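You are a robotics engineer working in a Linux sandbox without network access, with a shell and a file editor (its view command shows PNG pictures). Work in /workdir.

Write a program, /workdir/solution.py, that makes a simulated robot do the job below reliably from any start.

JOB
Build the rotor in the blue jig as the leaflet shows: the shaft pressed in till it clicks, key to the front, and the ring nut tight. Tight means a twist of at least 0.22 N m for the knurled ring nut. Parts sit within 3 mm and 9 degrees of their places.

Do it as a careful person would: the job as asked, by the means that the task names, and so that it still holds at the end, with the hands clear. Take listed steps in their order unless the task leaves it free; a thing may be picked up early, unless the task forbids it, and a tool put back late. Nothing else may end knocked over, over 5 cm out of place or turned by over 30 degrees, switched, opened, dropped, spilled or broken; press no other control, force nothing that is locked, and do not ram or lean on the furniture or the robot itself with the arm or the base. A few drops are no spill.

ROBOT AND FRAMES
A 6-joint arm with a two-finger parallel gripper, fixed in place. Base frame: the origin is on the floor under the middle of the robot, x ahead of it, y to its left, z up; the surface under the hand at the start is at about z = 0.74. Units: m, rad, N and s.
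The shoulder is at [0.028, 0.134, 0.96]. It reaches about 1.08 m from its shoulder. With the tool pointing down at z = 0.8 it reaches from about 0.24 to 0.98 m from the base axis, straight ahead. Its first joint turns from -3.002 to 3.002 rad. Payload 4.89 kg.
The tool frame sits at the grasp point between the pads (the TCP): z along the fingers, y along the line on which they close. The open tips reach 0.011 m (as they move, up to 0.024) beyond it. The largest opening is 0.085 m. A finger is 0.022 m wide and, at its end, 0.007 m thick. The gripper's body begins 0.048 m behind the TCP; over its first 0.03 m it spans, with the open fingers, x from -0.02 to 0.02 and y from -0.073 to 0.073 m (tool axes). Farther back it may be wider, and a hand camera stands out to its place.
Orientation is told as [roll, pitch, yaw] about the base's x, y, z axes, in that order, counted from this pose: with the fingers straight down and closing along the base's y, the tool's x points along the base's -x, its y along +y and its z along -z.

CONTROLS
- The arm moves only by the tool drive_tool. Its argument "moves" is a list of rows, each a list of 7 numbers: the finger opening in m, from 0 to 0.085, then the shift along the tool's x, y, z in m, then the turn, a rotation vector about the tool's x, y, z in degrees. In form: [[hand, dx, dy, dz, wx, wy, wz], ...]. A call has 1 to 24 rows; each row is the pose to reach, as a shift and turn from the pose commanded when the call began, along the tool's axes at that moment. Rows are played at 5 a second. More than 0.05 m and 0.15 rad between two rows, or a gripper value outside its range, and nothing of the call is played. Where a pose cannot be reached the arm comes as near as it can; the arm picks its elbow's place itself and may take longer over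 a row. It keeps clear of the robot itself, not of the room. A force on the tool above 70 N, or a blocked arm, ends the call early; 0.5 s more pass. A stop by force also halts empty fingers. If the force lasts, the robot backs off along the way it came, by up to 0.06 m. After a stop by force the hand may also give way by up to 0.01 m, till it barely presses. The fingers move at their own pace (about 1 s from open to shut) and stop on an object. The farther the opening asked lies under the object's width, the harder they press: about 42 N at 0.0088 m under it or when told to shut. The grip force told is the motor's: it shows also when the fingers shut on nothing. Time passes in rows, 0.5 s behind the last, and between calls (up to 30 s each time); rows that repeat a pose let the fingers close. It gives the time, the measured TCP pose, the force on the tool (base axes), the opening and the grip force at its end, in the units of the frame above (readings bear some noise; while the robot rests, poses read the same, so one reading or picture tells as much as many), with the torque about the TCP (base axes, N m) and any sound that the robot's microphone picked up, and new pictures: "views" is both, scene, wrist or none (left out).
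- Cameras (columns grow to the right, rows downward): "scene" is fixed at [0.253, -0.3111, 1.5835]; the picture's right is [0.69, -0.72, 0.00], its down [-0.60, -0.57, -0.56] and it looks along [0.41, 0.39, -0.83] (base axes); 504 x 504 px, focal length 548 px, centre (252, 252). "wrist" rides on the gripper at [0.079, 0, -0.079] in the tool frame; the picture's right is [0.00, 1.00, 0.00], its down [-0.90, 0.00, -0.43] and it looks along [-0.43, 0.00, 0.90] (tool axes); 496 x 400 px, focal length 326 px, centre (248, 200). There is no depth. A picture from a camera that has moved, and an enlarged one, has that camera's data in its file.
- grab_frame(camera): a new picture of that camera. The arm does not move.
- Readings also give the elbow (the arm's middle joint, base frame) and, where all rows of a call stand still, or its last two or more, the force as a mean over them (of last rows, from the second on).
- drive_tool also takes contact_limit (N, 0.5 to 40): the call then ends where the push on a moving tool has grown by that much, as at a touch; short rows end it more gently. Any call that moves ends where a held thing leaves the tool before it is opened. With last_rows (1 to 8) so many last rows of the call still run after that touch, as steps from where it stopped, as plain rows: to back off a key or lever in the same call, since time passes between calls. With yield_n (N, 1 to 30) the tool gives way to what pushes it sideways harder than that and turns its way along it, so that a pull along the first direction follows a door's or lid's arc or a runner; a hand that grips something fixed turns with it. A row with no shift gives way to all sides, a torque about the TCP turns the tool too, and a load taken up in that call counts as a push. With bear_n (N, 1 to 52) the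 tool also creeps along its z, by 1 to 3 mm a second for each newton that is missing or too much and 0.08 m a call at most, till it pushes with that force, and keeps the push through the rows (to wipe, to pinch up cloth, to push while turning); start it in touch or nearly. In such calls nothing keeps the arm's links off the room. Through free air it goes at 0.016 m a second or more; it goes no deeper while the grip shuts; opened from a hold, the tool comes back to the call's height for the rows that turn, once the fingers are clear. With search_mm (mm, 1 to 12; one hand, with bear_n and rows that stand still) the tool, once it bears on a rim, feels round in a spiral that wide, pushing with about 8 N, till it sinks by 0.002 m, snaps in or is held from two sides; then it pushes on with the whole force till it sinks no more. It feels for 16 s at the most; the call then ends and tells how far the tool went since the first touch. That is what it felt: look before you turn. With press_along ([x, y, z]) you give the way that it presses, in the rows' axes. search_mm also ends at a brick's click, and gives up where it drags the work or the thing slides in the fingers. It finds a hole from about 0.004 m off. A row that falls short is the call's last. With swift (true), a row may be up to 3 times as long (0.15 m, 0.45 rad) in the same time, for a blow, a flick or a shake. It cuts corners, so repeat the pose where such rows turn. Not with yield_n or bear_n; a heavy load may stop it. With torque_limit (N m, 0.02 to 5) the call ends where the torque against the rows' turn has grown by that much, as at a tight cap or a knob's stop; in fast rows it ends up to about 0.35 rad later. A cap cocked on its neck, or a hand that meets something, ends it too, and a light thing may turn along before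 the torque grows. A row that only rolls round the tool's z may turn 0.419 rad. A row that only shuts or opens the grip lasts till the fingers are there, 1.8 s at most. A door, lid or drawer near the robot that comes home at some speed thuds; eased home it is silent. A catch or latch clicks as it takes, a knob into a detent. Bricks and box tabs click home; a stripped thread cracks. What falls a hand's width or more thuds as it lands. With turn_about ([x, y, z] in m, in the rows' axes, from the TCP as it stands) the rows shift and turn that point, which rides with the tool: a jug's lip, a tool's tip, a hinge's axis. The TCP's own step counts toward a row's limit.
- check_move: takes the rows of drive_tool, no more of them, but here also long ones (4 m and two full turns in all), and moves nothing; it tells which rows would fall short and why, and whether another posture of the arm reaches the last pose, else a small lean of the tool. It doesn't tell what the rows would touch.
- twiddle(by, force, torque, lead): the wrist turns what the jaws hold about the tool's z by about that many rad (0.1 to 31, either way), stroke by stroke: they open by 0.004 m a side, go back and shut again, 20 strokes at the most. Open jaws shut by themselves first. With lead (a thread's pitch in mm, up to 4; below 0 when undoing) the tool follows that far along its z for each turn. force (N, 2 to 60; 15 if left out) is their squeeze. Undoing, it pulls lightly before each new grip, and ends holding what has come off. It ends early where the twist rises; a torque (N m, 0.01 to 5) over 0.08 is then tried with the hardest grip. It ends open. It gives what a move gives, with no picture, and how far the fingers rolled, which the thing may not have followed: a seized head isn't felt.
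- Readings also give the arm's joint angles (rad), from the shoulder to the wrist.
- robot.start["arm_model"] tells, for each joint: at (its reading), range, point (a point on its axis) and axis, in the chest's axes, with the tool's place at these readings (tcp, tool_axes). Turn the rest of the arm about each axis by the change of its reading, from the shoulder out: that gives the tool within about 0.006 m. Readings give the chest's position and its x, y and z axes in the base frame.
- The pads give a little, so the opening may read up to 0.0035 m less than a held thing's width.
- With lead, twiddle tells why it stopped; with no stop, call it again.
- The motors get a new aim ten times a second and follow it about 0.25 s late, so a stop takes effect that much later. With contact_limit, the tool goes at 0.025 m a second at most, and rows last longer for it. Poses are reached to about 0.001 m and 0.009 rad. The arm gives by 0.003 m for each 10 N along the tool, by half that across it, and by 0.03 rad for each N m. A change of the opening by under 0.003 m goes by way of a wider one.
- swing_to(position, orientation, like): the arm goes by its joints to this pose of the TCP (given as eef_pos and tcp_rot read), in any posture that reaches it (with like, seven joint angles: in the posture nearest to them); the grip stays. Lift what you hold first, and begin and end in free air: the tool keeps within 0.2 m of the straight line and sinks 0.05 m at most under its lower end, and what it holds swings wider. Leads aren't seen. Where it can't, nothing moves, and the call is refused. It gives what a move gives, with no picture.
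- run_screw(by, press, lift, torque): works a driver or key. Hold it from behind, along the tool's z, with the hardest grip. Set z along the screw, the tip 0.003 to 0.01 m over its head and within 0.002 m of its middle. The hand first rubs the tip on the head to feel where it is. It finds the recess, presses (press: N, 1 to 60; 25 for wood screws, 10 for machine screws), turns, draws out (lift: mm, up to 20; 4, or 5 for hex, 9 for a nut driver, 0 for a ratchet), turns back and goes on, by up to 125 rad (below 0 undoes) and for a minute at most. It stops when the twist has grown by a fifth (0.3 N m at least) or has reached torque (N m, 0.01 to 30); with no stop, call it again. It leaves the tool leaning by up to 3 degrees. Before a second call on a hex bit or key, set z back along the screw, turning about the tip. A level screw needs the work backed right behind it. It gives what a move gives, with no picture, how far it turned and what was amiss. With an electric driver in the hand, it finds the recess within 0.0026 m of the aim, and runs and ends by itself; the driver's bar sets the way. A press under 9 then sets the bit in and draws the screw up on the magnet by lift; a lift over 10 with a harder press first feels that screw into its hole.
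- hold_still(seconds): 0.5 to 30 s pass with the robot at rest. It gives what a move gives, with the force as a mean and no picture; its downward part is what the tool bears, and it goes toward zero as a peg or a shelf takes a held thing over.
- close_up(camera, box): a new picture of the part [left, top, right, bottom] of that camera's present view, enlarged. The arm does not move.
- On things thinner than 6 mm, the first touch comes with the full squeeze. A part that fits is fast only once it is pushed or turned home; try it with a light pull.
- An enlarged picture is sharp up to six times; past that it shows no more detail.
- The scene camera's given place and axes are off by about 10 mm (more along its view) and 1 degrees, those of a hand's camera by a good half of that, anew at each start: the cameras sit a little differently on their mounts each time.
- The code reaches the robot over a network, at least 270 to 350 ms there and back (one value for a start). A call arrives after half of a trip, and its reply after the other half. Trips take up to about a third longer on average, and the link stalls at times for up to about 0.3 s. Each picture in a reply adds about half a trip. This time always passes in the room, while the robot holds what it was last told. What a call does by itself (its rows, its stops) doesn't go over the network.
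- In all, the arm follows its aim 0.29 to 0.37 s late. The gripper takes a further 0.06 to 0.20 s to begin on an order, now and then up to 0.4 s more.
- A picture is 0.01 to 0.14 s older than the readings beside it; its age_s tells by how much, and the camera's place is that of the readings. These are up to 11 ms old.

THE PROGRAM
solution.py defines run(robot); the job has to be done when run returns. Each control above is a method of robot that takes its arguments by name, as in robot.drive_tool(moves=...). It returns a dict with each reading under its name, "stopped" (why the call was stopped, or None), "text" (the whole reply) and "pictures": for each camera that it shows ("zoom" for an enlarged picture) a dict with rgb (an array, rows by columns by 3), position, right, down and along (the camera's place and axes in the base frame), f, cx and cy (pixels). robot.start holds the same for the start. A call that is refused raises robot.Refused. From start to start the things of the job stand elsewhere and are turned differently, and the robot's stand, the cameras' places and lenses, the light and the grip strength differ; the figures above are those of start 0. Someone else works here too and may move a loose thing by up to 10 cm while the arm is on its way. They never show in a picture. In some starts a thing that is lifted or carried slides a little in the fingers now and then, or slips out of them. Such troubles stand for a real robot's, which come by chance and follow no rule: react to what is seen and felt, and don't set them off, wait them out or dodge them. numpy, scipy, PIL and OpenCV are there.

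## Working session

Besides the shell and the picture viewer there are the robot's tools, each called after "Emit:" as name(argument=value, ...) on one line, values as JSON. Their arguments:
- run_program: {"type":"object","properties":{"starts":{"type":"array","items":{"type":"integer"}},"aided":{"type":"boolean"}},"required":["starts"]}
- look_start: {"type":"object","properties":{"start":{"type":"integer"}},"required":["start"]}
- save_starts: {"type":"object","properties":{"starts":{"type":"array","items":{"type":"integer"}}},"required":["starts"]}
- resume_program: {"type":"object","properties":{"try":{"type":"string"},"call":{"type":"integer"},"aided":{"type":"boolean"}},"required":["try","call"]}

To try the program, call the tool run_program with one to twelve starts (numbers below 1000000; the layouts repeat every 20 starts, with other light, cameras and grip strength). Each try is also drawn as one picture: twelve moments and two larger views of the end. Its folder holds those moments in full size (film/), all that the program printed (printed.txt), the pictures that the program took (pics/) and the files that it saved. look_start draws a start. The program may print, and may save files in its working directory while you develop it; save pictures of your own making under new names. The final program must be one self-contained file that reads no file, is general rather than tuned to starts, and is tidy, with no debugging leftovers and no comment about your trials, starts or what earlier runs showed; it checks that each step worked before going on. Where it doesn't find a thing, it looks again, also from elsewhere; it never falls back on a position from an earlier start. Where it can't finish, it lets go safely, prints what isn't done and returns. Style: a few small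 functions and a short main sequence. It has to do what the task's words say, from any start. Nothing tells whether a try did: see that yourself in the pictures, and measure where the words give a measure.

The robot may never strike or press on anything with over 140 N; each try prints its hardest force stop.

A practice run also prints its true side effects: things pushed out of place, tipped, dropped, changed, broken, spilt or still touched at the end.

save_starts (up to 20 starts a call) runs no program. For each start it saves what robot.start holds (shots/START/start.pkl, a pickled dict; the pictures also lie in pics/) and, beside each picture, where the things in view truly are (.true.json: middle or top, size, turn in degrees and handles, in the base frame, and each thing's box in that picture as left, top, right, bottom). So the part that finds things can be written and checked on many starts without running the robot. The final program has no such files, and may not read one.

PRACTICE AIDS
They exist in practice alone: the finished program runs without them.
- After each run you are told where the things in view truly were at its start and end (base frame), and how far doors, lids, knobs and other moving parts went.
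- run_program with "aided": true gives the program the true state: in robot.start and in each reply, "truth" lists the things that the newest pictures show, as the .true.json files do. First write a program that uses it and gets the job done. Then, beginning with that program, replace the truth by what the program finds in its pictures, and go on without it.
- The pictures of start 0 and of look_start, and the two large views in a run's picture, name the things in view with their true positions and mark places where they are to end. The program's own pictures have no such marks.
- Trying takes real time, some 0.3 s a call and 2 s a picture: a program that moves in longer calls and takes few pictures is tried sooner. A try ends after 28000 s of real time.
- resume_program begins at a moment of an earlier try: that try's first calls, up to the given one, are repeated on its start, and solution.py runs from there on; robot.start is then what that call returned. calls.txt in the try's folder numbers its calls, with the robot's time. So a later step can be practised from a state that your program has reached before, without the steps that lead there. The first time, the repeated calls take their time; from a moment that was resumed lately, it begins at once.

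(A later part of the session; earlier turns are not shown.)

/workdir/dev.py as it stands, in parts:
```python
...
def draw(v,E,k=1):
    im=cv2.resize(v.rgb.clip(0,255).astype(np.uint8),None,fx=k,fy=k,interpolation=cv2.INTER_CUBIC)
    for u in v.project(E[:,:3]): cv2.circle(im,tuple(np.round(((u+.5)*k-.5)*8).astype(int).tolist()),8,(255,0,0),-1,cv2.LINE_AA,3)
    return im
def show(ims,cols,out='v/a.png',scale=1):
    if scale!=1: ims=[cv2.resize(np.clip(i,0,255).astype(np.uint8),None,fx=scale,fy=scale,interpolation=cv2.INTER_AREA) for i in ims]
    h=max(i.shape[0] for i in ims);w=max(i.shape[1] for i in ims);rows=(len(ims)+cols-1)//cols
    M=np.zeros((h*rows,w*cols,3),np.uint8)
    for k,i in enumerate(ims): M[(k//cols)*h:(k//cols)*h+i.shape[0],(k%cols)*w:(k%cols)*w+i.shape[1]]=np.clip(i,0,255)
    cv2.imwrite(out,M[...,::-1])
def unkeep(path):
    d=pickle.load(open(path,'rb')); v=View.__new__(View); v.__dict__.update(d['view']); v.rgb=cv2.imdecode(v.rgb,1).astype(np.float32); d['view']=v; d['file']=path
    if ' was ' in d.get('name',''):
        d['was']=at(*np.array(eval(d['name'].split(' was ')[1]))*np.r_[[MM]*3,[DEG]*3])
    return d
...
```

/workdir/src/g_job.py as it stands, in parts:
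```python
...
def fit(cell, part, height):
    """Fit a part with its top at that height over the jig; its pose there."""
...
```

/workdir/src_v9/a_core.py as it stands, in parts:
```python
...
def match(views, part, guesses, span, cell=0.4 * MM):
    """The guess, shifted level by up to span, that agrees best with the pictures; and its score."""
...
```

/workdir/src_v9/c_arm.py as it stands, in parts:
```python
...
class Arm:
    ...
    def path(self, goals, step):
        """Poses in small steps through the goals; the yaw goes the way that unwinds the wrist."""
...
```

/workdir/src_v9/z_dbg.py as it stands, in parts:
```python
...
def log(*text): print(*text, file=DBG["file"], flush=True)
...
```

Emit:
run_program(starts=[41,42,43,44,45,46,47,48,49,50,51,52], aided=true)

```text
start 41: the program ran to its end; ended at 926 s after 326 calls; force stops 0; side effects: none; picture: runs/040_start41/film.png
truly, at the start (base frame, m): end ring middle [0.549, -0.046, 0.744], turned -9.0 degrees; lamination pack middle [0.655, 0.229, 0.749], turned -118.0 degrees; lamination pack middle [0.799, -0.042, 0.749], turned 71.0 degrees; end ring middle [0.645, -0.227, 0.744], turned -120.0 degrees; magnet block middle [0.74, -0.207, 0.761], turned -90.0 degrees; magnet block middle [0.74, -0.252, 0.761], turned -90.0 degrees; magnet block middle [0.74, -0.297, 0.761], turned -90.0 degrees; magnet block middle [0.74, -0.342, 0.761], turned -90.0 degrees; ball bearing middle [0.589, -0.407, 0.744], turned 72.0 degrees; rotor shaft middle [0.76, 0.11, 0.803], turned -50.0 degrees; knurled ring nut middle [0.522, -0.271, 0.746], turned 108.0 degrees
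truly, at the end (base frame, m): end ring middle [0.68, -0.06, 0.788], turned -91.0 degrees; lamination pack middle [0.68, -0.06, 0.819], turned -90.0 degrees; lamination pack middle [0.68, -0.06, 0.801], turned -90.0 degrees; end ring middle [0.68, -0.06, 0.832], turned -90.0 degrees; ball bearing middle [0.589, -0.407, 0.744], turned 72.0 degrees; rotor shaft middle [0.68, -0.06, 0.814], turned -90.0 degrees; knurled ring nut middle [0.698, -0.008, 0.756], turned -175.0 degrees; leaflet middle [0.975, -0.129, 0.873], turned -94.0 degrees
Stopped: no ring nut was found. Not done: ring nut, ball bearing.

start 42: the program ran to its end; ended at 1404 s after 501 calls; force stops 0; side effects: none; picture: runs/040_start42/film.png
truly, at the start (base frame, m): end ring middle [0.547, 0.029, 0.744], turned -58.0 degrees; lamination pack middle [0.55, 0.17, 0.749], turned 149.0 degrees; lamination pack middle [0.454, -0.126, 0.749], turned -142.0 degrees; end ring middle [0.513, -0.227, 0.744], turned -87.0 degrees; magnet block middle [0.64, -0.257, 0.761], turned -90.0 degrees; magnet block middle [0.64, -0.302, 0.761], turned -90.0 degrees; magnet block middle [0.64, -0.347, 0.761], turned -90.0 degrees; magnet block middle [0.64, -0.392, 0.761], turned -90.0 degrees; ball bearing middle [0.742, -0.428, 0.744], turned -106.0 degrees; rotor shaft middle [0.66, 0.06, 0.803], turned -50.0 degrees; knurled ring nut middle [0.537, -0.297, 0.746], turned 120.0 degrees
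truly, at the end (base frame, m): end ring middle [0.58, -0.11, 0.832], turned -92.0 degrees; lamination pack middle [0.58, -0.11, 0.819], turned -88.0 degrees; lamination pack middle [0.58, -0.11, 0.801], turned -89.0 degrees; end ring middle [0.58, -0.11, 0.788], turned -87.0 degrees; ball bearing middle [0.58, -0.11, 0.853], turned -76.0 degrees; rotor shaft middle [0.58, -0.11, 0.814], turned -90.0 degrees; knurled ring nut middle [0.58, -0.11, 0.842], turned 146.0 degrees; leaflet middle [0.846, -0.075, 0.873], turned -98.0 degrees
The rotor is built.

start 43: the program ran to its end; ended at 1029 s after 376 calls; force stops 0; side effects: none; picture: runs/040_start43/film.png
truly, at the start (base frame, m): lamination pack middle [0.419, -0.014, 0.749], turned 24.0 degrees; end ring middle [0.5, -0.108, 0.744], turned 18.0 degrees; magnet block middle [0.64, -0.158, 0.761], turned -90.0 degrees; magnet block middle [0.64, -0.203, 0.761], turned -90.0 degrees; magnet block middle [0.64, -0.248, 0.761], turned -90.0 degrees; magnet block middle [0.64, -0.293, 0.761], turned -90.0 degrees; ball bearing middle [0.413, -0.292, 0.744], turned -22.0 degrees; rotor shaft middle [0.66, 0.16, 0.803], turned -50.0 degrees; knurled ring nut middle [0.447, -0.208, 0.746], turned 92.0 degrees
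truly, at the end (base frame, m): end ring middle [0.58, -0.01, 0.832], turned -90.0 degrees; lamination pack middle [0.58, -0.01, 0.801], turned -90.0 degrees; lamination pack middle [0.58, -0.01, 0.819], turned -90.0 degrees; end ring middle [0.58, -0.01, 0.788], turned -91.0 degrees; ball bearing middle [0.413, -0.292, 0.744], turned -22.0 degrees; rotor shaft middle [0.58, -0.01, 0.814], turned -90.0 degrees; knurled ring nut middle [0.614, 0.032, 0.756], turned 135.0 degrees; leaflet middle [0.81, -0.118, 0.873], turned -78.0 degrees
Stopped: no ring nut was found. Not done: ring nut, ball bearing.

start 44: the program ran to its end; ended at 1044 s after 370 calls; force stops 0; side effects: none; picture: runs/040_start44/film.png
truly, at the start (base frame, m): end ring middle [0.613, 0.094, 0.744], turned 87.0 degrees; lamination pack middle [0.786, -0.018, 0.749], turned 116.0 degrees; lamination pack middle [0.66, 0.243, 0.749], turned 176.0 degrees; end ring middle [0.579, -0.175, 0.744], turned -95.0 degrees; magnet block middle [0.74, -0.207, 0.761], turned -90.0 degrees; magnet block middle [0.74, -0.252, 0.761], turned -90.0 degrees; magnet block middle [0.74, -0.297, 0.761], turned -90.0 degrees; magnet block middle [0.74, -0.342, 0.761], turned -90.0 degrees; ball bearing middle [0.8, -0.389, 0.744], turned -156.0 degrees; rotor shaft middle [0.76, 0.11, 0.803], turned -50.0 degrees; knurled ring nut middle [0.641, -0.348, 0.746], turned 46.0 degrees
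truly, at the end (base frame, m): end ring middle [0.68, -0.06, 0.832], turned -88.0 degrees; lamination pack middle [0.68, -0.06, 0.801], turned -90.0 degrees; lamination pack middle [0.68, -0.06, 0.819], turned -91.0 degrees; end ring middle [0.68, -0.06, 0.788], turned -90.0 degrees; ball bearing middle [0.68, -0.06, 0.853], turned 0.0 degrees; rotor shaft middle [0.68, -0.06, 0.814], turned -90.0 degrees; knurled ring nut middle [0.68, -0.06, 0.842], turned 75.0 degrees; leaflet middle [1.008, -0.071, 0.873], turned -88.0 degrees
The rotor is built.

start 45: the program ran to its end; ended at 1347 s after 471 calls; force stops 0; side effects: none; picture: runs/040_start45/film.png
truly, at the start (base frame, m): end ring middle [0.49, -0.066, 0.744], turned -75.0 degrees; lamination pack middle [0.741, -0.067, 0.749], turned -88.0 degrees; lamination pack middle [0.601, 0.187, 0.749], turned 12.0 degrees; end ring middle [0.539, -0.266, 0.744], turned 152.0 degrees; magnet block middle [0.69, -0.257, 0.761], turned -90.0 degrees; magnet block middle [0.69, -0.302, 0.761], turned -90.0 degrees; magnet block middle [0.69, -0.347, 0.761], turned -90.0 degrees; magnet block middle [0.69, -0.392, 0.761], turned -90.0 degrees; ball bearing middle [0.762, -0.377, 0.744], turned -118.0 degrees; rotor shaft middle [0.71, 0.06, 0.803], turned -50.0 degrees; knurled ring nut middle [0.634, -0.248, 0.746], turned 87.0 degrees; leaflet middle [0.935, 0.004, 0.873], turned -84.0 degrees
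truly, at the end (base frame, m): end ring middle [0.63, -0.11, 0.788], turned -90.0 degrees; lamination pack middle [0.63, -0.11, 0.801], turned -91.0 degrees; lamination pack middle [0.63, -0.11, 0.819], turned -91.0 degrees; end ring middle [0.63, -0.11, 0.832], turned -92.0 degrees; ball bearing middle [0.655, -0.062, 0.754], turned -53.0 degrees; rotor shaft middle [0.63, -0.11, 0.814], turned -90.0 degrees; knurled ring nut middle [0.63, -0.11, 0.842], turned 51.0 degrees; leaflet middle [0.935, 0.004, 0.873], turned -84.0 degrees
Stopped: no ball bearing was found. Not done: ball bearing.

start 46: the program ran to its end; ended at 1429 s after 493 calls; force stops 0; side effects: none; picture: runs/040_start46/film.png
truly, at the start (base frame, m): end ring middle [0.585, 0.071, 0.744], turned -154.0 degrees; lamination pack middle [0.461, 0.159, 0.749], turned -4.0 degrees; lamination pack middle [0.631, 0.29, 0.749], turned 25.0 degrees; end ring middle [0.499, -0.028, 0.744], turned 87.0 degrees; magnet block middle [0.69, -0.208, 0.761], turned -90.0 degrees; magnet block middle [0.69, -0.253, 0.761], turned -90.0 degrees; magnet block middle [0.69, -0.298, 0.761], turned -90.0 degrees; magnet block middle [0.69, -0.343, 0.761], turned -90.0 degrees; ball bearing middle [0.572, -0.351, 0.744], turned -20.0 degrees; rotor shaft middle [0.71, 0.11, 0.803], turned -50.0 degrees; knurled ring nut middle [0.505, -0.16, 0.746], turned 24.0 degrees; leaflet middle [0.851, -0.145, 0.873], turned -93.0 degrees
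truly, at the end (base frame, m): end ring middle [0.63, -0.06, 0.832], turned -90.0 degrees; lamination pack middle [0.63, -0.06, 0.801], turned -91.0 degrees; lamination pack middle [0.63, -0.06, 0.819], turned -90.0 degrees; end ring middle [0.63, -0.06, 0.788], turned -89.0 degrees; ball bearing middle [0.572, -0.351, 0.744], turned -20.0 degrees; rotor shaft middle [0.63, -0.06, 0.814], turned -91.0 degrees; knurled ring nut middle [0.629, -0.015, 0.756], turned -35.0 degrees; leaflet middle [0.851, -0.145, 0.873], turned -93.0 degrees
Stopped: no ring nut was found. Not done: ring nut, ball bearing.

start 47: the program ran to its end; ended at 885 s after 335 calls; force stops 0; side effects: none; picture: runs/040_start47/film.png
truly, at the start (base frame, m): end ring middle [0.65, 0.192, 0.744], turned -59.0 degrees; lamination pack middle [0.71, 0.354, 0.749], turned -134.0 degrees; lamination pack middle [0.801, -0.013, 0.749], turned 78.0 degrees; end ring middle [0.587, -0.113, 0.744], turned 156.0 degrees; magnet block middle [0.74, -0.157, 0.761], turned -90.0 degrees; magnet block middle [0.74, -0.202, 0.761], turned -90.0 degrees; magnet block middle [0.74, -0.247, 0.761], turned -90.0 degrees; magnet block middle [0.74, -0.292, 0.761], turned -90.0 degrees; ball bearing middle [0.512, -0.159, 0.744], turned 134.0 degrees; rotor shaft middle [0.76, 0.16, 0.803], turned -50.0 degrees; knurled ring nut middle [0.619, -0.276, 0.746], turned 52.0 degrees
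truly, at the end (base frame, m): end ring middle [0.68, -0.01, 0.832], turned -91.0 degrees; lamination pack middle [0.68, -0.01, 0.819], turned -89.0 degrees; lamination pack middle [0.68, -0.01, 0.801], turned -91.0 degrees; end ring middle [0.68, -0.01, 0.788], turned -91.0 degrees; ball bearing middle [0.68, -0.01, 0.853], turned 135.0 degrees; rotor shaft middle [0.68, -0.01, 0.814], turned -90.0 degrees; knurled ring nut middle [0.68, -0.01, 0.842], turned 42.0 degrees; leaflet middle [0.993, 0.045, 0.873], turned -86.0 degrees
The rotor is built.

start 48: the program ran to its end; ended at 1563 s after 536 calls; force stops 0; side effects: none; picture: runs/040_start48/film.png
truly, at the start (base frame, m): end ring middle [0.521, 0.301, 0.744], turned -98.0 degrees; lamination pack middle [0.411, 0.025, 0.749], turned -5.0 degrees; lamination pack middle [0.687, 0.419, 0.749], turned 140.0 degrees; end ring middle [0.543, -0.051, 0.744], turned -19.0 degrees; magnet block middle [0.64, -0.057, 0.761], turned -90.0 degrees; magnet block middle [0.64, -0.102, 0.761], turned -90.0 degrees; magnet block middle [0.64, -0.147, 0.761], turned -90.0 degrees; magnet block middle [0.64, -0.192, 0.761], turned -90.0 degrees; ball bearing middle [0.744, -0.17, 0.744], turned 4.0 degrees; rotor shaft middle [0.66, 0.26, 0.803], turned -50.0 degrees; knurled ring nut middle [0.411, -0.046, 0.746], turned 61.0 degrees; leaflet middle [0.857, 0.134, 0.873], turned -103.0 degrees
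truly, at the end (base frame, m): end ring middle [0.58, 0.09, 0.832], turned -89.0 degrees; lamination pack middle [0.58, 0.09, 0.801], turned -91.0 degrees; lamination pack middle [0.58, 0.09, 0.819], turned -90.0 degrees; end ring middle [0.58, 0.09, 0.788], turned -88.0 degrees; ball bearing middle [0.58, 0.09, 0.853], turned 41.0 degrees; rotor shaft middle [0.58, 0.09, 0.814], turned -88.0 degrees; knurled ring nut middle [0.58, 0.09, 0.842], turned -121.0 degrees; leaflet middle [0.857, 0.134, 0.873], turned -103.0 degrees
The rotor is built.

start 49: the program ran to its end; ended at 941 s after 349 calls; force stops 0; side effects: none; picture: runs/040_start49/film.png
truly, at the start (base frame, m): end ring middle [0.611, 0.18, 0.744], turned -46.0 degrees; lamination pack middle [0.441, -0.082, 0.749], turned -160.0 degrees; lamination pack middle [0.851, 0.328, 0.749], turned 175.0 degrees; end ring middle [0.48, 0.035, 0.744], turned 175.0 degrees; magnet block middle [0.69, -0.157, 0.761], turned -90.0 degrees; magnet block middle [0.69, -0.202, 0.761], turned -90.0 degrees; magnet block middle [0.69, -0.247, 0.761], turned -90.0 degrees; magnet block middle [0.69, -0.292, 0.761], turned -90.0 degrees; ball bearing middle [0.573, -0.115, 0.744], turned 41.0 degrees; rotor shaft middle [0.71, 0.16, 0.803], turned -50.0 degrees; knurled ring nut middle [0.614, -0.248, 0.746], turned 129.0 degrees
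truly, at the end (base frame, m): end ring middle [0.63, -0.01, 0.832], turned -92.0 degrees; lamination pack middle [0.63, -0.01, 0.801], turned -91.0 degrees; lamination pack middle [0.63, -0.01, 0.819], turned -92.0 degrees; end ring middle [0.63, -0.01, 0.788], turned -91.0 degrees; ball bearing middle [0.63, -0.01, 0.853], turned 138.0 degrees; rotor shaft middle [0.63, -0.01, 0.814], turned -90.0 degrees; knurled ring nut middle [0.63, -0.01, 0.842], turned 97.0 degrees; leaflet middle [0.91, 0.033, 0.873], turned -93.0 degrees
The rotor is built.

start 50: the program ran to its end; ended at 905 s after 332 calls; force stops 0; side effects: none; picture: runs/040_start50/film.png
truly, at the start (base frame, m): end ring middle [0.682, 0.244, 0.744], turned 146.0 degrees; lamination pack middle [0.589, 0.214, 0.749], turned -166.0 degrees; end ring middle [0.642, -0.013, 0.744], turned 53.0 degrees; magnet block middle [0.79, -0.058, 0.761], turned -90.0 degrees; magnet block middle [0.79, -0.103, 0.761], turned -90.0 degrees; magnet block middle [0.79, -0.148, 0.761], turned -90.0 degrees; magnet block middle [0.79, -0.193, 0.761], turned -90.0 degrees; ball bearing middle [0.857, -0.317, 0.744], turned -75.0 degrees; rotor shaft middle [0.81, 0.26, 0.803], turned -50.0 degrees; knurled ring nut middle [0.582, -0.138, 0.746], turned 59.0 degrees
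truly, at the end (base frame, m): end ring middle [0.73, 0.09, 0.832], turned -90.0 degrees; lamination pack middle [0.73, 0.09, 0.801], turned -91.0 degrees; lamination pack middle [0.73, 0.09, 0.819], turned -90.0 degrees; end ring middle [0.73, 0.09, 0.788], turned -91.0 degrees; ball bearing middle [0.73, 0.09, 0.853], turned -147.0 degrees; rotor shaft middle [0.73, 0.09, 0.814], turned -90.0 degrees; knurled ring nut middle [0.73, 0.09, 0.842], turned 82.0 degrees; leaflet middle [0.981, 0.028, 0.873], turned -85.0 degrees
The rotor is built.

start 51: the program ran to its end; ended at 1238 s after 424 calls; force stops 0; side effects: none; picture: runs/040_start51/film.png
truly, at the start (base frame, m): end ring middle [0.651, 0.16, 0.744], turned -92.0 degrees; lamination pack middle [0.518, 0.049, 0.749], turned -68.0 degrees; lamination pack middle [0.524, 0.306, 0.749], turned -54.0 degrees; end ring middle [0.569, -0.154, 0.744], turned -134.0 degrees; magnet block middle [0.74, -0.157, 0.761], turned -90.0 degrees; magnet block middle [0.74, -0.202, 0.761], turned -90.0 degrees; magnet block middle [0.74, -0.247, 0.761], turned -90.0 degrees; magnet block middle [0.74, -0.292, 0.761], turned -90.0 degrees; ball bearing middle [0.754, -0.458, 0.744], turned 15.0 degrees; rotor shaft middle [0.76, 0.16, 0.803], turned -50.0 degrees; knurled ring nut middle [0.667, -0.191, 0.746], turned 45.0 degrees
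truly, at the end (base frame, m): end ring middle [0.68, -0.01, 0.788], turned -90.0 degrees; lamination pack middle [0.68, -0.01, 0.801], turned -90.0 degrees; lamination pack middle [0.68, -0.01, 0.819], turned -90.0 degrees; end ring middle [0.68, -0.01, 0.832], turned -90.0 degrees; ball bearing middle [0.714, 0.022, 0.754], turned 62.0 degrees; rotor shaft middle [0.68, -0.01, 0.814], turned -90.0 degrees; knurled ring nut middle [0.68, -0.01, 0.842], turned -162.0 degrees
Stopped: no ball bearing was found. Not done: ball bearing.

start 52: the program ran to its end; ended at 1266 s after 423 calls; force stops 0; side effects: none; picture: runs/040_start52/film.png
truly, at the start (base frame, m): end ring middle [0.405, 0.06, 0.744], turned 0.0 degrees; lamination pack middle [0.702, -0.14, 0.749], turned -162.0 degrees; lamination pack middle [0.714, 0.183, 0.749], turned -18.0 degrees; end ring middle [0.415, -0.171, 0.744], turned -53.0 degrees; magnet block middle [0.64, -0.257, 0.761], turned -90.0 degrees; magnet block middle [0.64, -0.302, 0.761], turned -90.0 degrees; magnet block middle [0.64, -0.347, 0.761], turned -90.0 degrees; magnet block middle [0.64, -0.392, 0.761], turned -90.0 degrees; ball bearing middle [0.434, -0.471, 0.744], turned -82.0 degrees; rotor shaft middle [0.66, 0.06, 0.803], turned -50.0 degrees; knurled ring nut middle [0.384, -0.335, 0.746], turned 147.0 degrees
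truly, at the end (base frame, m): end ring middle [0.58, -0.11, 0.832], turned -91.0 degrees; lamination pack middle [0.58, -0.11, 0.801], turned -90.0 degrees; lamination pack middle [0.58, -0.11, 0.819], turned -90.0 degrees; end ring middle [0.58, -0.11, 0.788], turned -90.0 degrees; ball bearing middle [0.612, -0.144, 0.754], turned -130.0 degrees; rotor shaft middle [0.58, -0.11, 0.814], turned -86.0 degrees; knurled ring nut middle [0.58, -0.11, 0.842], turned -74.0 degrees; leaflet middle [0.87, -0.14, 0.873], turned -86.0 degrees
Stopped: no ball bearing was found. Not done: ball bearing.
```

```bash
cd /workdir && for s in 41 42 43 44 45 46 47 48 49 50 51 52; do echo "== $s"; sed -n '/INJECT/,$p' runs/040_start$s/log.txt | grep -E "^(INJECT|MISSED|relocate|likely|SLIPPED)|inspect.*level=False|inspect.*level=True.*share 0.9" | sed -E 's/np.float64//g; s/posture [0-9] of//; s/level=//; s/ top.*//' | cut -c1-170 | awk '/inspect/ && $0 !~ /share 0\.[789]/ {n++; next} {if(n) print "   (" n " poor)"; n=0; print}' | head -12; done
```

```text
== 41
INJECT ring nut angle 72 d 55
   (2 poor)
likely [[699.0, -5.0], [739.0, -180.0], [594.0, -406.0], [739.0, -366.0], [761.0, 111.0], [761.0, 141.0], [738.0, -330.0], [736.0, -205.0], [740.0, -232.0]]
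fit054 inspect ring nut False  [0.43, 0.39, 0.51, 0.76, 0.67, 0.52]: [698.5, -7.9, 762.9, -0.4, -1.0, 0.0] share 0.76 TRUE [698.0, -8.0, 756.0]
fit056 inspect ring nut False  [0.45, 0.47, 0.75, 0.31, 0.35, 0.54]: [739.6, -195.9, 774.0, -0.0, -0.0, -89.9] share 0.75 TRUE [698.0, -8.0, 756.0]
   (5 poor)
fit068 inspect ring nut False  [0.4, 0.4, 0.69, 0.36, 0.3, 0.74]: [737.6, -200.6, 773.9, -5.9, -6.4, 91.5] share 0.74 TRUE [698.0, -8.0, 756.0]
   (2 poor)
likely [[785.0, -258.0], [589.0, -409.0], [646.0, -73.0], [701.0, -6.0], [763.0, 109.0], [758.0, 140.0], [648.0, -111.0], [649.0, -9.0], [712.0, -111.0]]
   (3 poor)
fit080 inspect ring nut False  [0.46, 0.41, 0.46, 0.75, 0.62, 0.51]: [698.3, -7.9, 762.7, 0.3, -1.1, 0.3] share 0.75 TRUE [698.0, -8.0, 756.0]
   (5 poor)
== 42
INJECT ring nut angle -107 d 50
likely [[567.0, -156.0], [640.0, -229.0], [738.0, -426.0], [640.0, -415.0], [662.0, 92.0], [661.0, 62.0], [549.0, -58.0], [617.0, -102.0], [547.0, -155.0]]
fit063 inspect ring nut False  [0.56, 0.57, 0.5, 0.88, 0.83, 0.54]: [566.5, -156.6, 763.2, 0.2, -1.2, 0.0] share 0.88 TRUE [566.0, -157.0, 756.0]
relocate 0.0008 0.034 [566.3, -156.6, 775.0, -0.2, -1.2, 20.0] [430.6, -109.2, 764.8, 0.0, 0.0, 0.0]
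MISSED
fit065 inspect ring nut False  [0.59, 0.58, 0.49, 0.88, 0.81, 0.53]: [566.7, -156.5, 762.1, 0.2, -1.8, -0.0] share 0.88 TRUE [566.0, -157.0, 756.0]
relocate 0.0002 0.034 [566.4, -156.6, 773.9, 0.8, -1.6, -20.0] [430.6, -109.2, 764.8, 0.0, 0.0, 0.0]
MISSED
fit067 inspect ring nut False  [0.56, 0.6, 0.55, 0.87, 0.81, 0.54]: [566.7, -156.6, 762.5, 0.0, -1.5, -0.0] share 0.87 TRUE [566.0, -157.0, 756.0]
relocate -0.0004 0.034 [566.4, -156.6, 774.3, -1.4, -0.5, 70.0] [430.6, -109.2, 764.8, 0.0, 0.0, 0.0]
MISSED
fit069 inspect ring nut False  [0.55, 0.53, 0.5, 0.87, 0.8, 0.47]: [576.0, -160.0, 762.6, -0.3, -0.9, -0.0] share 0.87 TRUE [575.0, -161.0, 756.0]
== 43
INJECT ring nut angle 44 d 52
   (2 poor)
likely [[615.0, 33.0], [640.0, -131.0], [418.0, -294.0], [661.0, 160.0], [616.0, -2.0], [640.0, -317.0], [549.0, 40.0], [654.0, 180.0], [636.0, -157.0]]
fit063 inspect ring nut False  [0.36, 0.32, 0.43, 0.71, 0.64, 0.38]: [613.9, 31.4, 763.0, -0.8, -0.3, 0.6] share 0.71 TRUE [614.0, 32.0, 756.0]
fit065 inspect ring nut False  [0.45, 0.42, 0.73, 0.34, 0.33, 0.7]: [639.8, -149.9, 774.0, 0.0, -0.0, 90.7] share 0.73 TRUE [614.0, 32.0, 756.0]
   (6 poor)
fit079 inspect ring nut False  [0.46, 0.46, 0.54, 0.33, 0.36, 0.74]: [637.6, -152.2, 774.6, -5.4, -10.2, 90.5] share 0.74 TRUE [614.0, 32.0, 756.0]
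   (1 poor)
likely [[418.0, -294.0], [549.0, -25.0], [663.0, 158.0], [617.0, 34.0], [549.0, -62.0], [658.0, 189.0], [549.0, 40.0], [612.0, -62.0], [609.0, 7.0]]
   (1 poor)
fit085 inspect ring nut False  [0.33, 0.35, 0.64, 0.26, 0.27, 0.71]: [545.3, -24.8, 767.1, 2.7, -1.0, 0.4] share 0.71 TRUE [614.0, 32.0, 756.0]
   (1 poor)
== 44
INJECT ring nut angle -129 d 54
likely [[652.0, -97.0], [740.0, -179.0], [796.0, -388.0], [761.0, 112.0], [737.0, -366.0], [761.0, 140.0], [741.0, -319.0], [650.0, -8.0], [712.0, -8.0]]
fit054 inspect ring nut False  [0.55, 0.56, 0.51, 0.87, 0.8, 0.55]: [652.6, -97.8, 762.4, -0.0, -1.3, -0.0] share 0.87 TRUE [652.0, -98.0, 756.0]
relocate 0.0011 0.034 [652.3, -97.8, 774.2, -0.7, -1.1, 30.0] [530.7, -59.6, 764.8, 0.0, 0.0, 0.0]
MISSED
fit056 inspect ring nut False  [0.6, 0.57, 0.46, 0.87, 0.82, 0.55]: [652.5, -97.8, 762.5, 0.0, -0.6, -0.0] share 0.87 TRUE [652.0, -98.0, 756.0]
relocate 0.0005 0.034 [652.4, -97.8, 774.3, 0.1, -0.6, -10.0] [530.7, -59.6, 764.8, 0.0, 0.0, 0.0]
MISSED
fit058 inspect ring nut False  [0.58, 0.6, 0.51, 0.86, 0.81, 0.53]: [652.6, -97.9, 762.4, 0.3, -0.7, -0.0] share 0.86 TRUE [652.0, -98.0, 756.0]
relocate 0.0003 0.034 [652.4, -98.0, 774.2, -0.5, -0.5, 70.0] [530.7, -59.6, 764.8, 0.0, 0.0, 0.0]
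MISSED
fit060 inspect ring nut False  [0.58, 0.57, 0.54, 0.86, 0.78, 0.49]: [642.4, -94.0, 762.4, -0.2, -0.1, -0.5] share 0.86 TRUE [642.0, -94.0, 756.0]
== 45
INJECT ring nut angle 126 d 55
likely [[757.0, -378.0], [597.0, -63.0], [688.0, -230.0], [689.0, -402.0], [708.0, 90.0], [710.0, 62.0], [666.0, -101.0], [674.0, -255.0], [689.0, -334.0]]
   (1 poor)
fit052 inspect ring nut False  [0.52, 0.58, 0.55, 0.86, 0.8, 0.57]: [598.1, -64.6, 762.7, 0.1, -0.9, 0.3] share 0.86 TRUE [599.0, -65.0, 756.0]
relocate 0.0095 0.034 [593.4, -59.3, 774.4, 0.7, -0.5, -49.7] [472.4, -109.1, 764.8, 0.0, 0.0, 0.0]
fit053 inspect ring nut True  [0.96, 0.85, 0.44]: [479.4, -107.8, 753.0, 0.0, -0.0, -0.0] share 0.96 TRUE [480.0, -109.0, 746.0]
INJECT ball bearing angle 63 d 51
likely [[655.0, -60.0], [694.0, -246.0], [598.0, -59.0], [692.0, -392.0], [662.0, -162.0], [678.0, -229.0], [714.0, 92.0], [595.0, -131.0], [714.0, 35.0]]
   (1 poor)
fit064 inspect ball bearing False  [0.12, 0.77, 0.43, 0.65]: [693.5, -245.9, 766.0, 0.0, 0.0, -89.1] share 0.77 TRUE [655.0, -62.0, 754.0]
   (6 poor)
fit078 inspect ball bearing False  [0.15, 0.46, 0.8, 0.56]: [728.8, 34.9, 751.1, 35.8, 70.4, 38.5] share 0.80 TRUE [655.0, -62.0, 754.0]
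== 46
INJECT ring nut angle 119 d 56
likely [[574.0, -352.0], [709.0, 111.0], [689.0, -181.0], [688.0, -367.0], [665.0, -48.0], [703.0, 131.0], [673.0, -275.0], [688.0, -343.0], [660.0, -10.0]]
   (2 poor)
fit064 inspect ring nut False  [0.43, 0.44, 0.74, 0.4, 0.35, 0.54]: [688.3, -199.0, 774.0, -0.0, -0.0, 92.9] share 0.74 TRUE [609.0, -22.0, 756.0]
   (4 poor)
fit074 inspect ring nut False  [0.48, 0.49, 0.81, 0.43, 0.38, 0.63]: [688.1, -351.9, 774.0, 0.0, -0.0, 87.8] share 0.81 TRUE [609.0, -22.0, 756.0]
relocate 0.0025 0.034 [688.1, -351.9, 774.3, 0.0, -0.0, 87.8] [478.7, -59.9, 774.3, 0.0, 0.0, -90.0]
SLIPPED
likely [[570.0, -354.0], [709.0, 111.0], [689.0, -181.0], [689.0, -366.0], [710.0, 142.0], [689.0, -343.0], [674.0, -275.0], [595.0, -106.0], [694.0, -206.0]]
   (3 poor)
fit084 inspect ring nut False  [0.46, 0.45, 0.75, 0.44, 0.38, 0.7]: [688.0, -351.1, 774.0, -0.0, -0.0, -91.0] share 0.75 TRUE [609.0, -22.0, 756.0]
   (1 poor)
== 47
INJECT ring nut angle -147 d 49
SLIPPED
fit050 inspect ring nut True  [0.97, 0.77, 0.48]: [615.8, -117.4, 753.0, 0.0, -0.0, -0.0] share 0.97 TRUE [616.0, -117.0, 746.0]
INJECT ball bearing angle -127 d 53
likely [[648.0, -55.0], [743.0, -147.0], [711.0, 42.0], [742.0, -292.0], [647.0, 42.0], [765.0, 192.0], [711.0, -62.0], [646.0, 12.0], [723.0, -198.0]]
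fit059 inspect ball bearing False  [0.65, 0.48, 0.92, 0.64]: [648.9, -54.7, 758.0, -0.1, -0.7, -0.0] share 0.92 TRUE [649.0, -54.0, 754.0]
relocate 0.009 0.026 [644.2, -60.0, 775.0, -0.6, -0.4, 50.0] [522.7, -10.3, 765.1, 0.0, 0.0, 0.0]
== 48
INJECT ring nut angle -159 d 49
fit085 inspect ring nut True  [0.75, 0.99, 0.36]: [504.9, 71.3, 753.0, -0.0, -0.0, -0.0] share 0.99 TRUE [505.0, 71.0, 746.0]
relocate 0.015 0.034 [504.9, 71.3, 764.8, -0.0, -0.0, -0.0] [429.6, 90.8, 764.8, 0.0, 0.0, 0.0]
fit087 inspect ring nut True  [0.31, 0.36, 0.91]: [429.8, 94.7, 774.0, 0.0, 0.0, 89.7] share 0.91 TRUE [430.0, 95.0, 757.0]
SLIPPED
fit090 inspect ring nut True  [0.99, 0.76, 0.36]: [428.3, 91.8, 753.0, 0.0, -0.0, -0.0] share 0.99 TRUE [429.0, 91.0, 746.0]
INJECT ball bearing angle -97 d 51
likely [[566.0, 31.0], [642.0, -191.0], [644.0, -45.0], [664.0, 292.0], [612.0, 143.0], [666.0, 235.0], [549.0, 140.0], [623.0, -52.0], [650.0, -217.0]]
fit099 inspect ball bearing False  [0.52, 0.47, 0.92, 0.47]: [566.2, 31.3, 757.7, -0.2, -0.5, -0.0] share 0.92 TRUE [567.0, 31.0, 754.0]
relocate 0.0048 0.026 [561.5, 25.9, 774.7, -0.5, -0.2, 50.0] [422.6, 90.8, 765.1, 0.0, 0.0, 0.0]
== 49
INJECT ring nut angle 129 d 54
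likely [[594.0, 38.0], [688.0, -125.0], [573.0, -116.0], [688.0, -316.0], [710.0, 162.0], [711.0, 192.0], [666.0, -4.0], [687.0, -154.0], [661.0, 43.0]]
fit054 inspect ring nut False  [0.55, 0.62, 0.51, 0.86, 0.79, 0.43]: [596.0, 35.7, 762.9, 0.4, -0.4, -0.0] share 0.86 TRUE [596.0, 35.0, 756.0]
relocate 0.0104 0.034 [591.4, 41.0, 774.7, 0.6, 0.0, -50.0] [472.7, -8.9, 764.8, 0.0, 0.0, 0.0]
fit055 inspect ring nut True  [0.97, 0.71, 0.43]: [479.9, -9.8, 753.0, -0.0, 0.0, -0.0] share 0.97 TRUE [480.0, -11.0, 746.0]
INJECT ball bearing angle -176 d 52
== 50
INJECT ring nut angle -9 d 51
fit050 inspect ring nut True  [0.98, 0.79, 0.38]: [820.3, 80.8, 753.0, -0.0, -0.0, -0.0] share 0.98 TRUE [821.0, 81.0, 746.0]
INJECT ball bearing angle -155 d 45
likely [[670.0, 60.0], [794.0, -29.0], [762.0, 144.0], [788.0, -193.0], [699.0, 141.0], [773.0, -53.0], [762.0, 37.0], [793.0, 234.0], [813.0, 292.0]]
fit059 inspect ball bearing False  [0.22, 0.79, 0.29, 0.75]: [669.7, 57.3, 766.0, -0.0, -0.0, -14.8] share 0.79 TRUE [670.0, 57.0, 753.0]
relocate 0.0056 0.026 [663.0, 59.1, 770.9, -0.0, -0.0, -14.8] [579.9, 97.3, 770.9, 0.0, 0.0, -90.0]
fit061 inspect ball bearing False  [0.21, 0.81, 0.31, 0.71]: [582.1, 90.0, 766.0, -0.0, 0.0, 89.0] share 0.81 TRUE [582.0, 90.0, 753.0]
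== 51
INJECT ring nut angle 82 d 54
likely [[691.0, 47.0], [739.0, -130.0], [752.0, -457.0], [739.0, -318.0], [760.0, 161.0], [724.0, -156.0], [754.0, 181.0], [724.0, -181.0], [724.0, -293.0]]
fit051 inspect ring nut False  [0.56, 0.53, 0.56, 0.82, 0.74, 0.54]: [690.7, 44.2, 762.1, 0.5, -0.6, 0.3] share 0.82 TRUE [691.0, 45.0, 756.0]
relocate 0.0072 0.034 [691.8, 51.0, 774.0, 0.5, 0.6, -99.7] [522.7, -10.4, 764.8, 0.0, 0.0, 0.0]
fit052 inspect ring nut True  [0.97, 0.89, 0.53]: [530.0, -11.0, 753.0, 0.0, -0.0, -0.0] share 0.97 TRUE [530.0, -10.0, 746.0]
INJECT ball bearing angle 46 d 46
likely [[713.0, 23.0], [743.0, -146.0], [723.0, -153.0], [728.0, -130.0], [764.0, 191.0], [728.0, -318.0], [765.0, 135.0], [744.0, 134.0], [726.0, -184.0]]
   (1 poor)
fit063 inspect ball bearing False  [0.17, 0.74, 0.09, 0.65]: [743.7, -147.2, 766.0, -0.0, 0.0, 94.8] share 0.74 TRUE [714.0, 22.0, 754.0]
   (7 poor)
likely [[715.0, 24.0], [647.0, -24.0], [646.0, 13.0], [648.0, 43.0], [763.0, 135.0], [772.0, 189.0], [712.0, -62.0], [693.0, 26.0], [648.0, -61.0]]
   (2 poor)
== 52
INJECT ring nut angle 84 d 56
likely [[584.0, -51.0], [640.0, -225.0], [440.0, -469.0], [640.0, -415.0], [661.0, 61.0], [549.0, -57.0], [626.0, -276.0], [638.0, -245.0], [654.0, 82.0]]
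fit051 inspect ring nut False  [0.51, 0.52, 0.46, 0.89, 0.64, 0.63]: [583.2, -53.5, 763.0, 0.0, -0.7, -0.4] share 0.89 TRUE [583.0, -54.0, 756.0]
relocate 0.0083 0.034 [583.1, -46.5, 774.8, 0.7, 0.0, -90.4] [423.1, -108.9, 764.8, 0.0, 0.0, 0.0]
fit052 inspect ring nut True  [0.98, 0.86, 0.4]: [430.2, -107.9, 753.0, -0.0, -0.0, -0.0] share 0.98 TRUE [430.0, -109.0, 746.0]
INJECT ball bearing angle -47 d 45
likely [[613.0, -143.0], [637.0, -245.0], [613.0, -56.0], [646.0, 91.0], [645.0, -225.0], [545.0, -131.0], [674.0, 91.0], [643.0, -392.0], [547.0, -87.0]]
   (6 poor)
fit073 inspect ball bearing False  [0.14, 0.52, 0.78, 0.56]: [683.0, 87.9, 735.9, -5.0, 77.5, -5.1] share 0.78 TRUE [612.0, -144.0, 754.0]
relocate -0.0997 0.026 [698.1, 88.1, 746.4, -5.0, 77.5, -5.1] [423.1, -108.9, 765.1, 0.0, 0.0, 0.0]
MISSED
   (1 poor)
```

```bash
cd /workdir && for s in 41 42 44 46; do echo "== $s"; sed -n '/INJECT/,$p' runs/040_start$s/log.txt | grep -E "^things" | head -3 | cut -c1-260; done; python3 - <<'E'
from dev import *
ims=[]
for run,n in (('040_start41',54),('040_start51',61),('040_start46',74),('040_start45',78),('040_start52',73),('040_start50',59),('040_start48',87),('040_start42',63)):
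    try:
        d=unkeep(f'runs/{run}/fit{n:03d}.pkl'); print(d['line'][:150])
        s=None
        for m in (n,n-1):
            try: s=unkeep(f'runs/{run}/side{m:03d}.pkl'); break
            except FileNotFoundError: pass
        ims+= [draw(d['view'],d['edges']), draw(s['view'],d['edges'])]
    except Exception as e: print(run,n,e)
show(ims,4,'v/a.png',0.6)
E
```

```text
== 41
things 4 [('jig', [682, -54]), ('ring nut', [591, -405]), ('stand', [763, 113]), ('tray', [743, -274])]
things 5 [('jig', [682, -55]), ('ring nut', [592, -405]), ('stand', [763, 114]), ('tray', [742, -274])]
things 6 [('ring nut', [591, -405]), ('jig', [686, -56]), ('stand', [764, 113]), ('other', [785, -258])]
== 42
things 7 [('other', [583, -107]), ('stand', [663, 64]), ('tray', [642, -323]), ('ball bearing', [744, -425])]
things 8 [('other', [583, -107]), ('stand', [664, 64]), ('tray', [642, -323]), ('ball bearing', [744, -425])]
things 9 [('jig', [587, -110]), ('stand', [665, 65]), ('ball bearing', [744, -424])]
== 44
things 7 [('jig', [682, -58]), ('stand', [763, 114]), ('tray', [742, -274]), ('ball bearing', [801, -387])]
things 8 [('jig', [683, -58]), ('stand', [763, 114]), ('tray', [742, -273]), ('ball bearing', [801, -387])]
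things 9 [('jig', [682, -57]), ('ball bearing', [613, -41]), ('stand', [763, 112]), ('tray', [742, -274])]
== 46
things 7 [('jig', [631, -58]), ('ball bearing', [573, -350]), ('stand', [712, 113]), ('tray', [690, -273])]
things 8 [('jig', [631, -58]), ('ball bearing', [573, -350]), ('stand', [712, 112]), ('tray', [690, -274])]
things 9 [('jig', [631, -58]), ('ball bearing', [572, -350]), ('stand', [712, 112]), ('tray', [690, -274])]
fit054 inspect ring nut level=False posture 0 of [0.43, 0.39, 0.51, 0.76, 0.67, 0.52]: [698.5, -7.9, 762.9, -0.4, -1.0, 0.0] share 0.76 TRUE [698.0, -
fit061 inspect ball bearing level=False posture 1 of [0.47, 0.61, 0.41, 0.5]: [697.6, 11.0, 766.0, 0.0, -0.0, -124.0] share 0.61 TRUE [714.0, 22.0, 75
fit074 inspect ring nut level=False posture 2 of [0.48, 0.49, 0.81, 0.43, 0.38, 0.63]: [688.1, -351.9, 774.0, 0.0, -0.0, 87.8] share 0.81 TRUE [609.0,
fit078 inspect ball bearing level=False posture 0 of [0.15, 0.46, 0.8, 0.56]: [728.8, 34.9, 751.1, 35.8, 70.4, 38.5] share 0.80 TRUE [655.0, -62.0, 75
fit073 inspect ball bearing level=False posture 0 of [0.14, 0.52, 0.78, 0.56]: [683.0, 87.9, 735.9, -5.0, 77.5, -5.1] share 0.78 TRUE [612.0, -144.0, 
fit059 inspect ball bearing level=False posture 1 of [0.22, 0.79, 0.29, 0.75]: [669.7, 57.3, 766.0, -0.0, -0.0, -14.8] share 0.79 TRUE [670.0, 57.0, 7
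fit087 inspect ring nut level=True posture 2 of [0.31, 0.36, 0.91]: [429.8, 94.7, 774.0, 0.0, 0.0, 89.7] share 0.91 TRUE [430.0, 95.0, 757.0] top 776 
fit063 inspect ring nut level=False posture 0 of [0.56, 0.57, 0.5, 0.88, 0.83, 0.54]: [566.5, -156.6, 763.2, 0.2, -1.2, 0.0] share 0.88 TRUE [566.0, -
```

View /workdir/v/a.png

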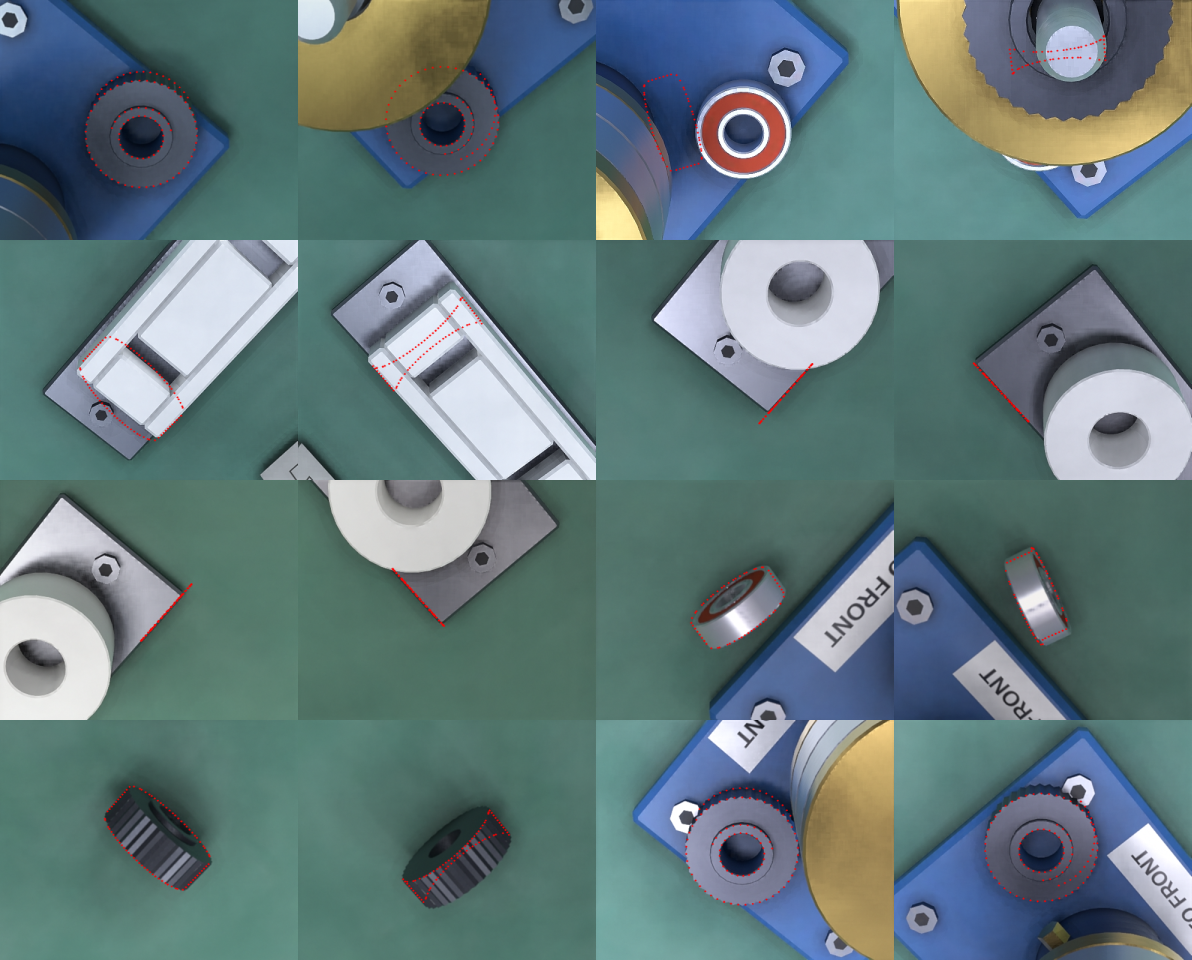

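```bash
cd /workdir && nproc && cat > t97.py <<'E'
from dev import *
import re,os
rows=[]
for lg in sorted(glob.glob('runs/0[2-4]*/log.txt')):
    d=os.path.dirname(lg)
    for l in open(lg):
        m=re.match(r'fit(\d+) inspect (.*?) level=True posture (\d) of (\[.*?\]): (\[.*?\]) share ([\d.]+)(?: TRUE (\[.*?\]) top (\d+) yaw (\S+) tilt (\S+))?',l)
        if not m or not os.path.exists(f'{d}/side{m[1]}.pkl'): continue
        name=m[2]; mer=eval(m[4]); pose=eval(m[5]); true=eval(m[7]) if m[7] else None
        if name in('shaft','magnet'): continue
        k={'ring nut':2}.get(name,1)
        rows.append((d,int(m[1]),name,int(m[3]),mer[k],pose,true,m[10]))
print(len(rows))
sel=[r for r in rows if r[3]=={'ring nut':2}.get(r[2],1) and r[4]>0.66]
from collections import Counter
def lab(r): return None if r[6] is None else bool(np.hypot(r[5][0]-r[6][0],r[5][1]-r[6][1])<6)
print(Counter((r[2],lab(r)) for r in sel))
for name in 'ring nut','ball bearing','end ring','lamination pack':
    for L in True,False,None: print(name,L,sorted(r[4] for r in sel if r[2]==name and lab(r) is L))
pickle.dump([(r,lab(r)) for r in sel],open('rim_rows.pkl','wb'))
E
python3 t97.py
```

```text
2
1529
Counter({('ring nut', False): 20, ('ball bearing', False): 9, ('ring nut', True): 6, ('lamination pack', True): 3, ('ball bearing', True): 2})
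ring nut True [0.91, 0.91, 0.94, 0.96, 0.97, 0.99]
ring nut False [0.67, 0.68, 0.69, 0.69, 0.69, 0.69, 0.71, 0.73, 0.74, 0.74, 0.75, 0.75, 0.75, 0.75, 0.75, 0.75, 0.75, 0.77, 0.81, 0.82]
ring nut None []
ball bearing True [0.79, 0.81]
ball bearing False [0.68, 0.69, 0.69, 0.7, 0.74, 0.74, 0.74, 0.77, 0.77]
ball bearing None []
end ring True []
end ring False []
end ring None []
lamination pack True [0.73, 0.82, 0.84]
lamination pack False []
lamination pack None []
```

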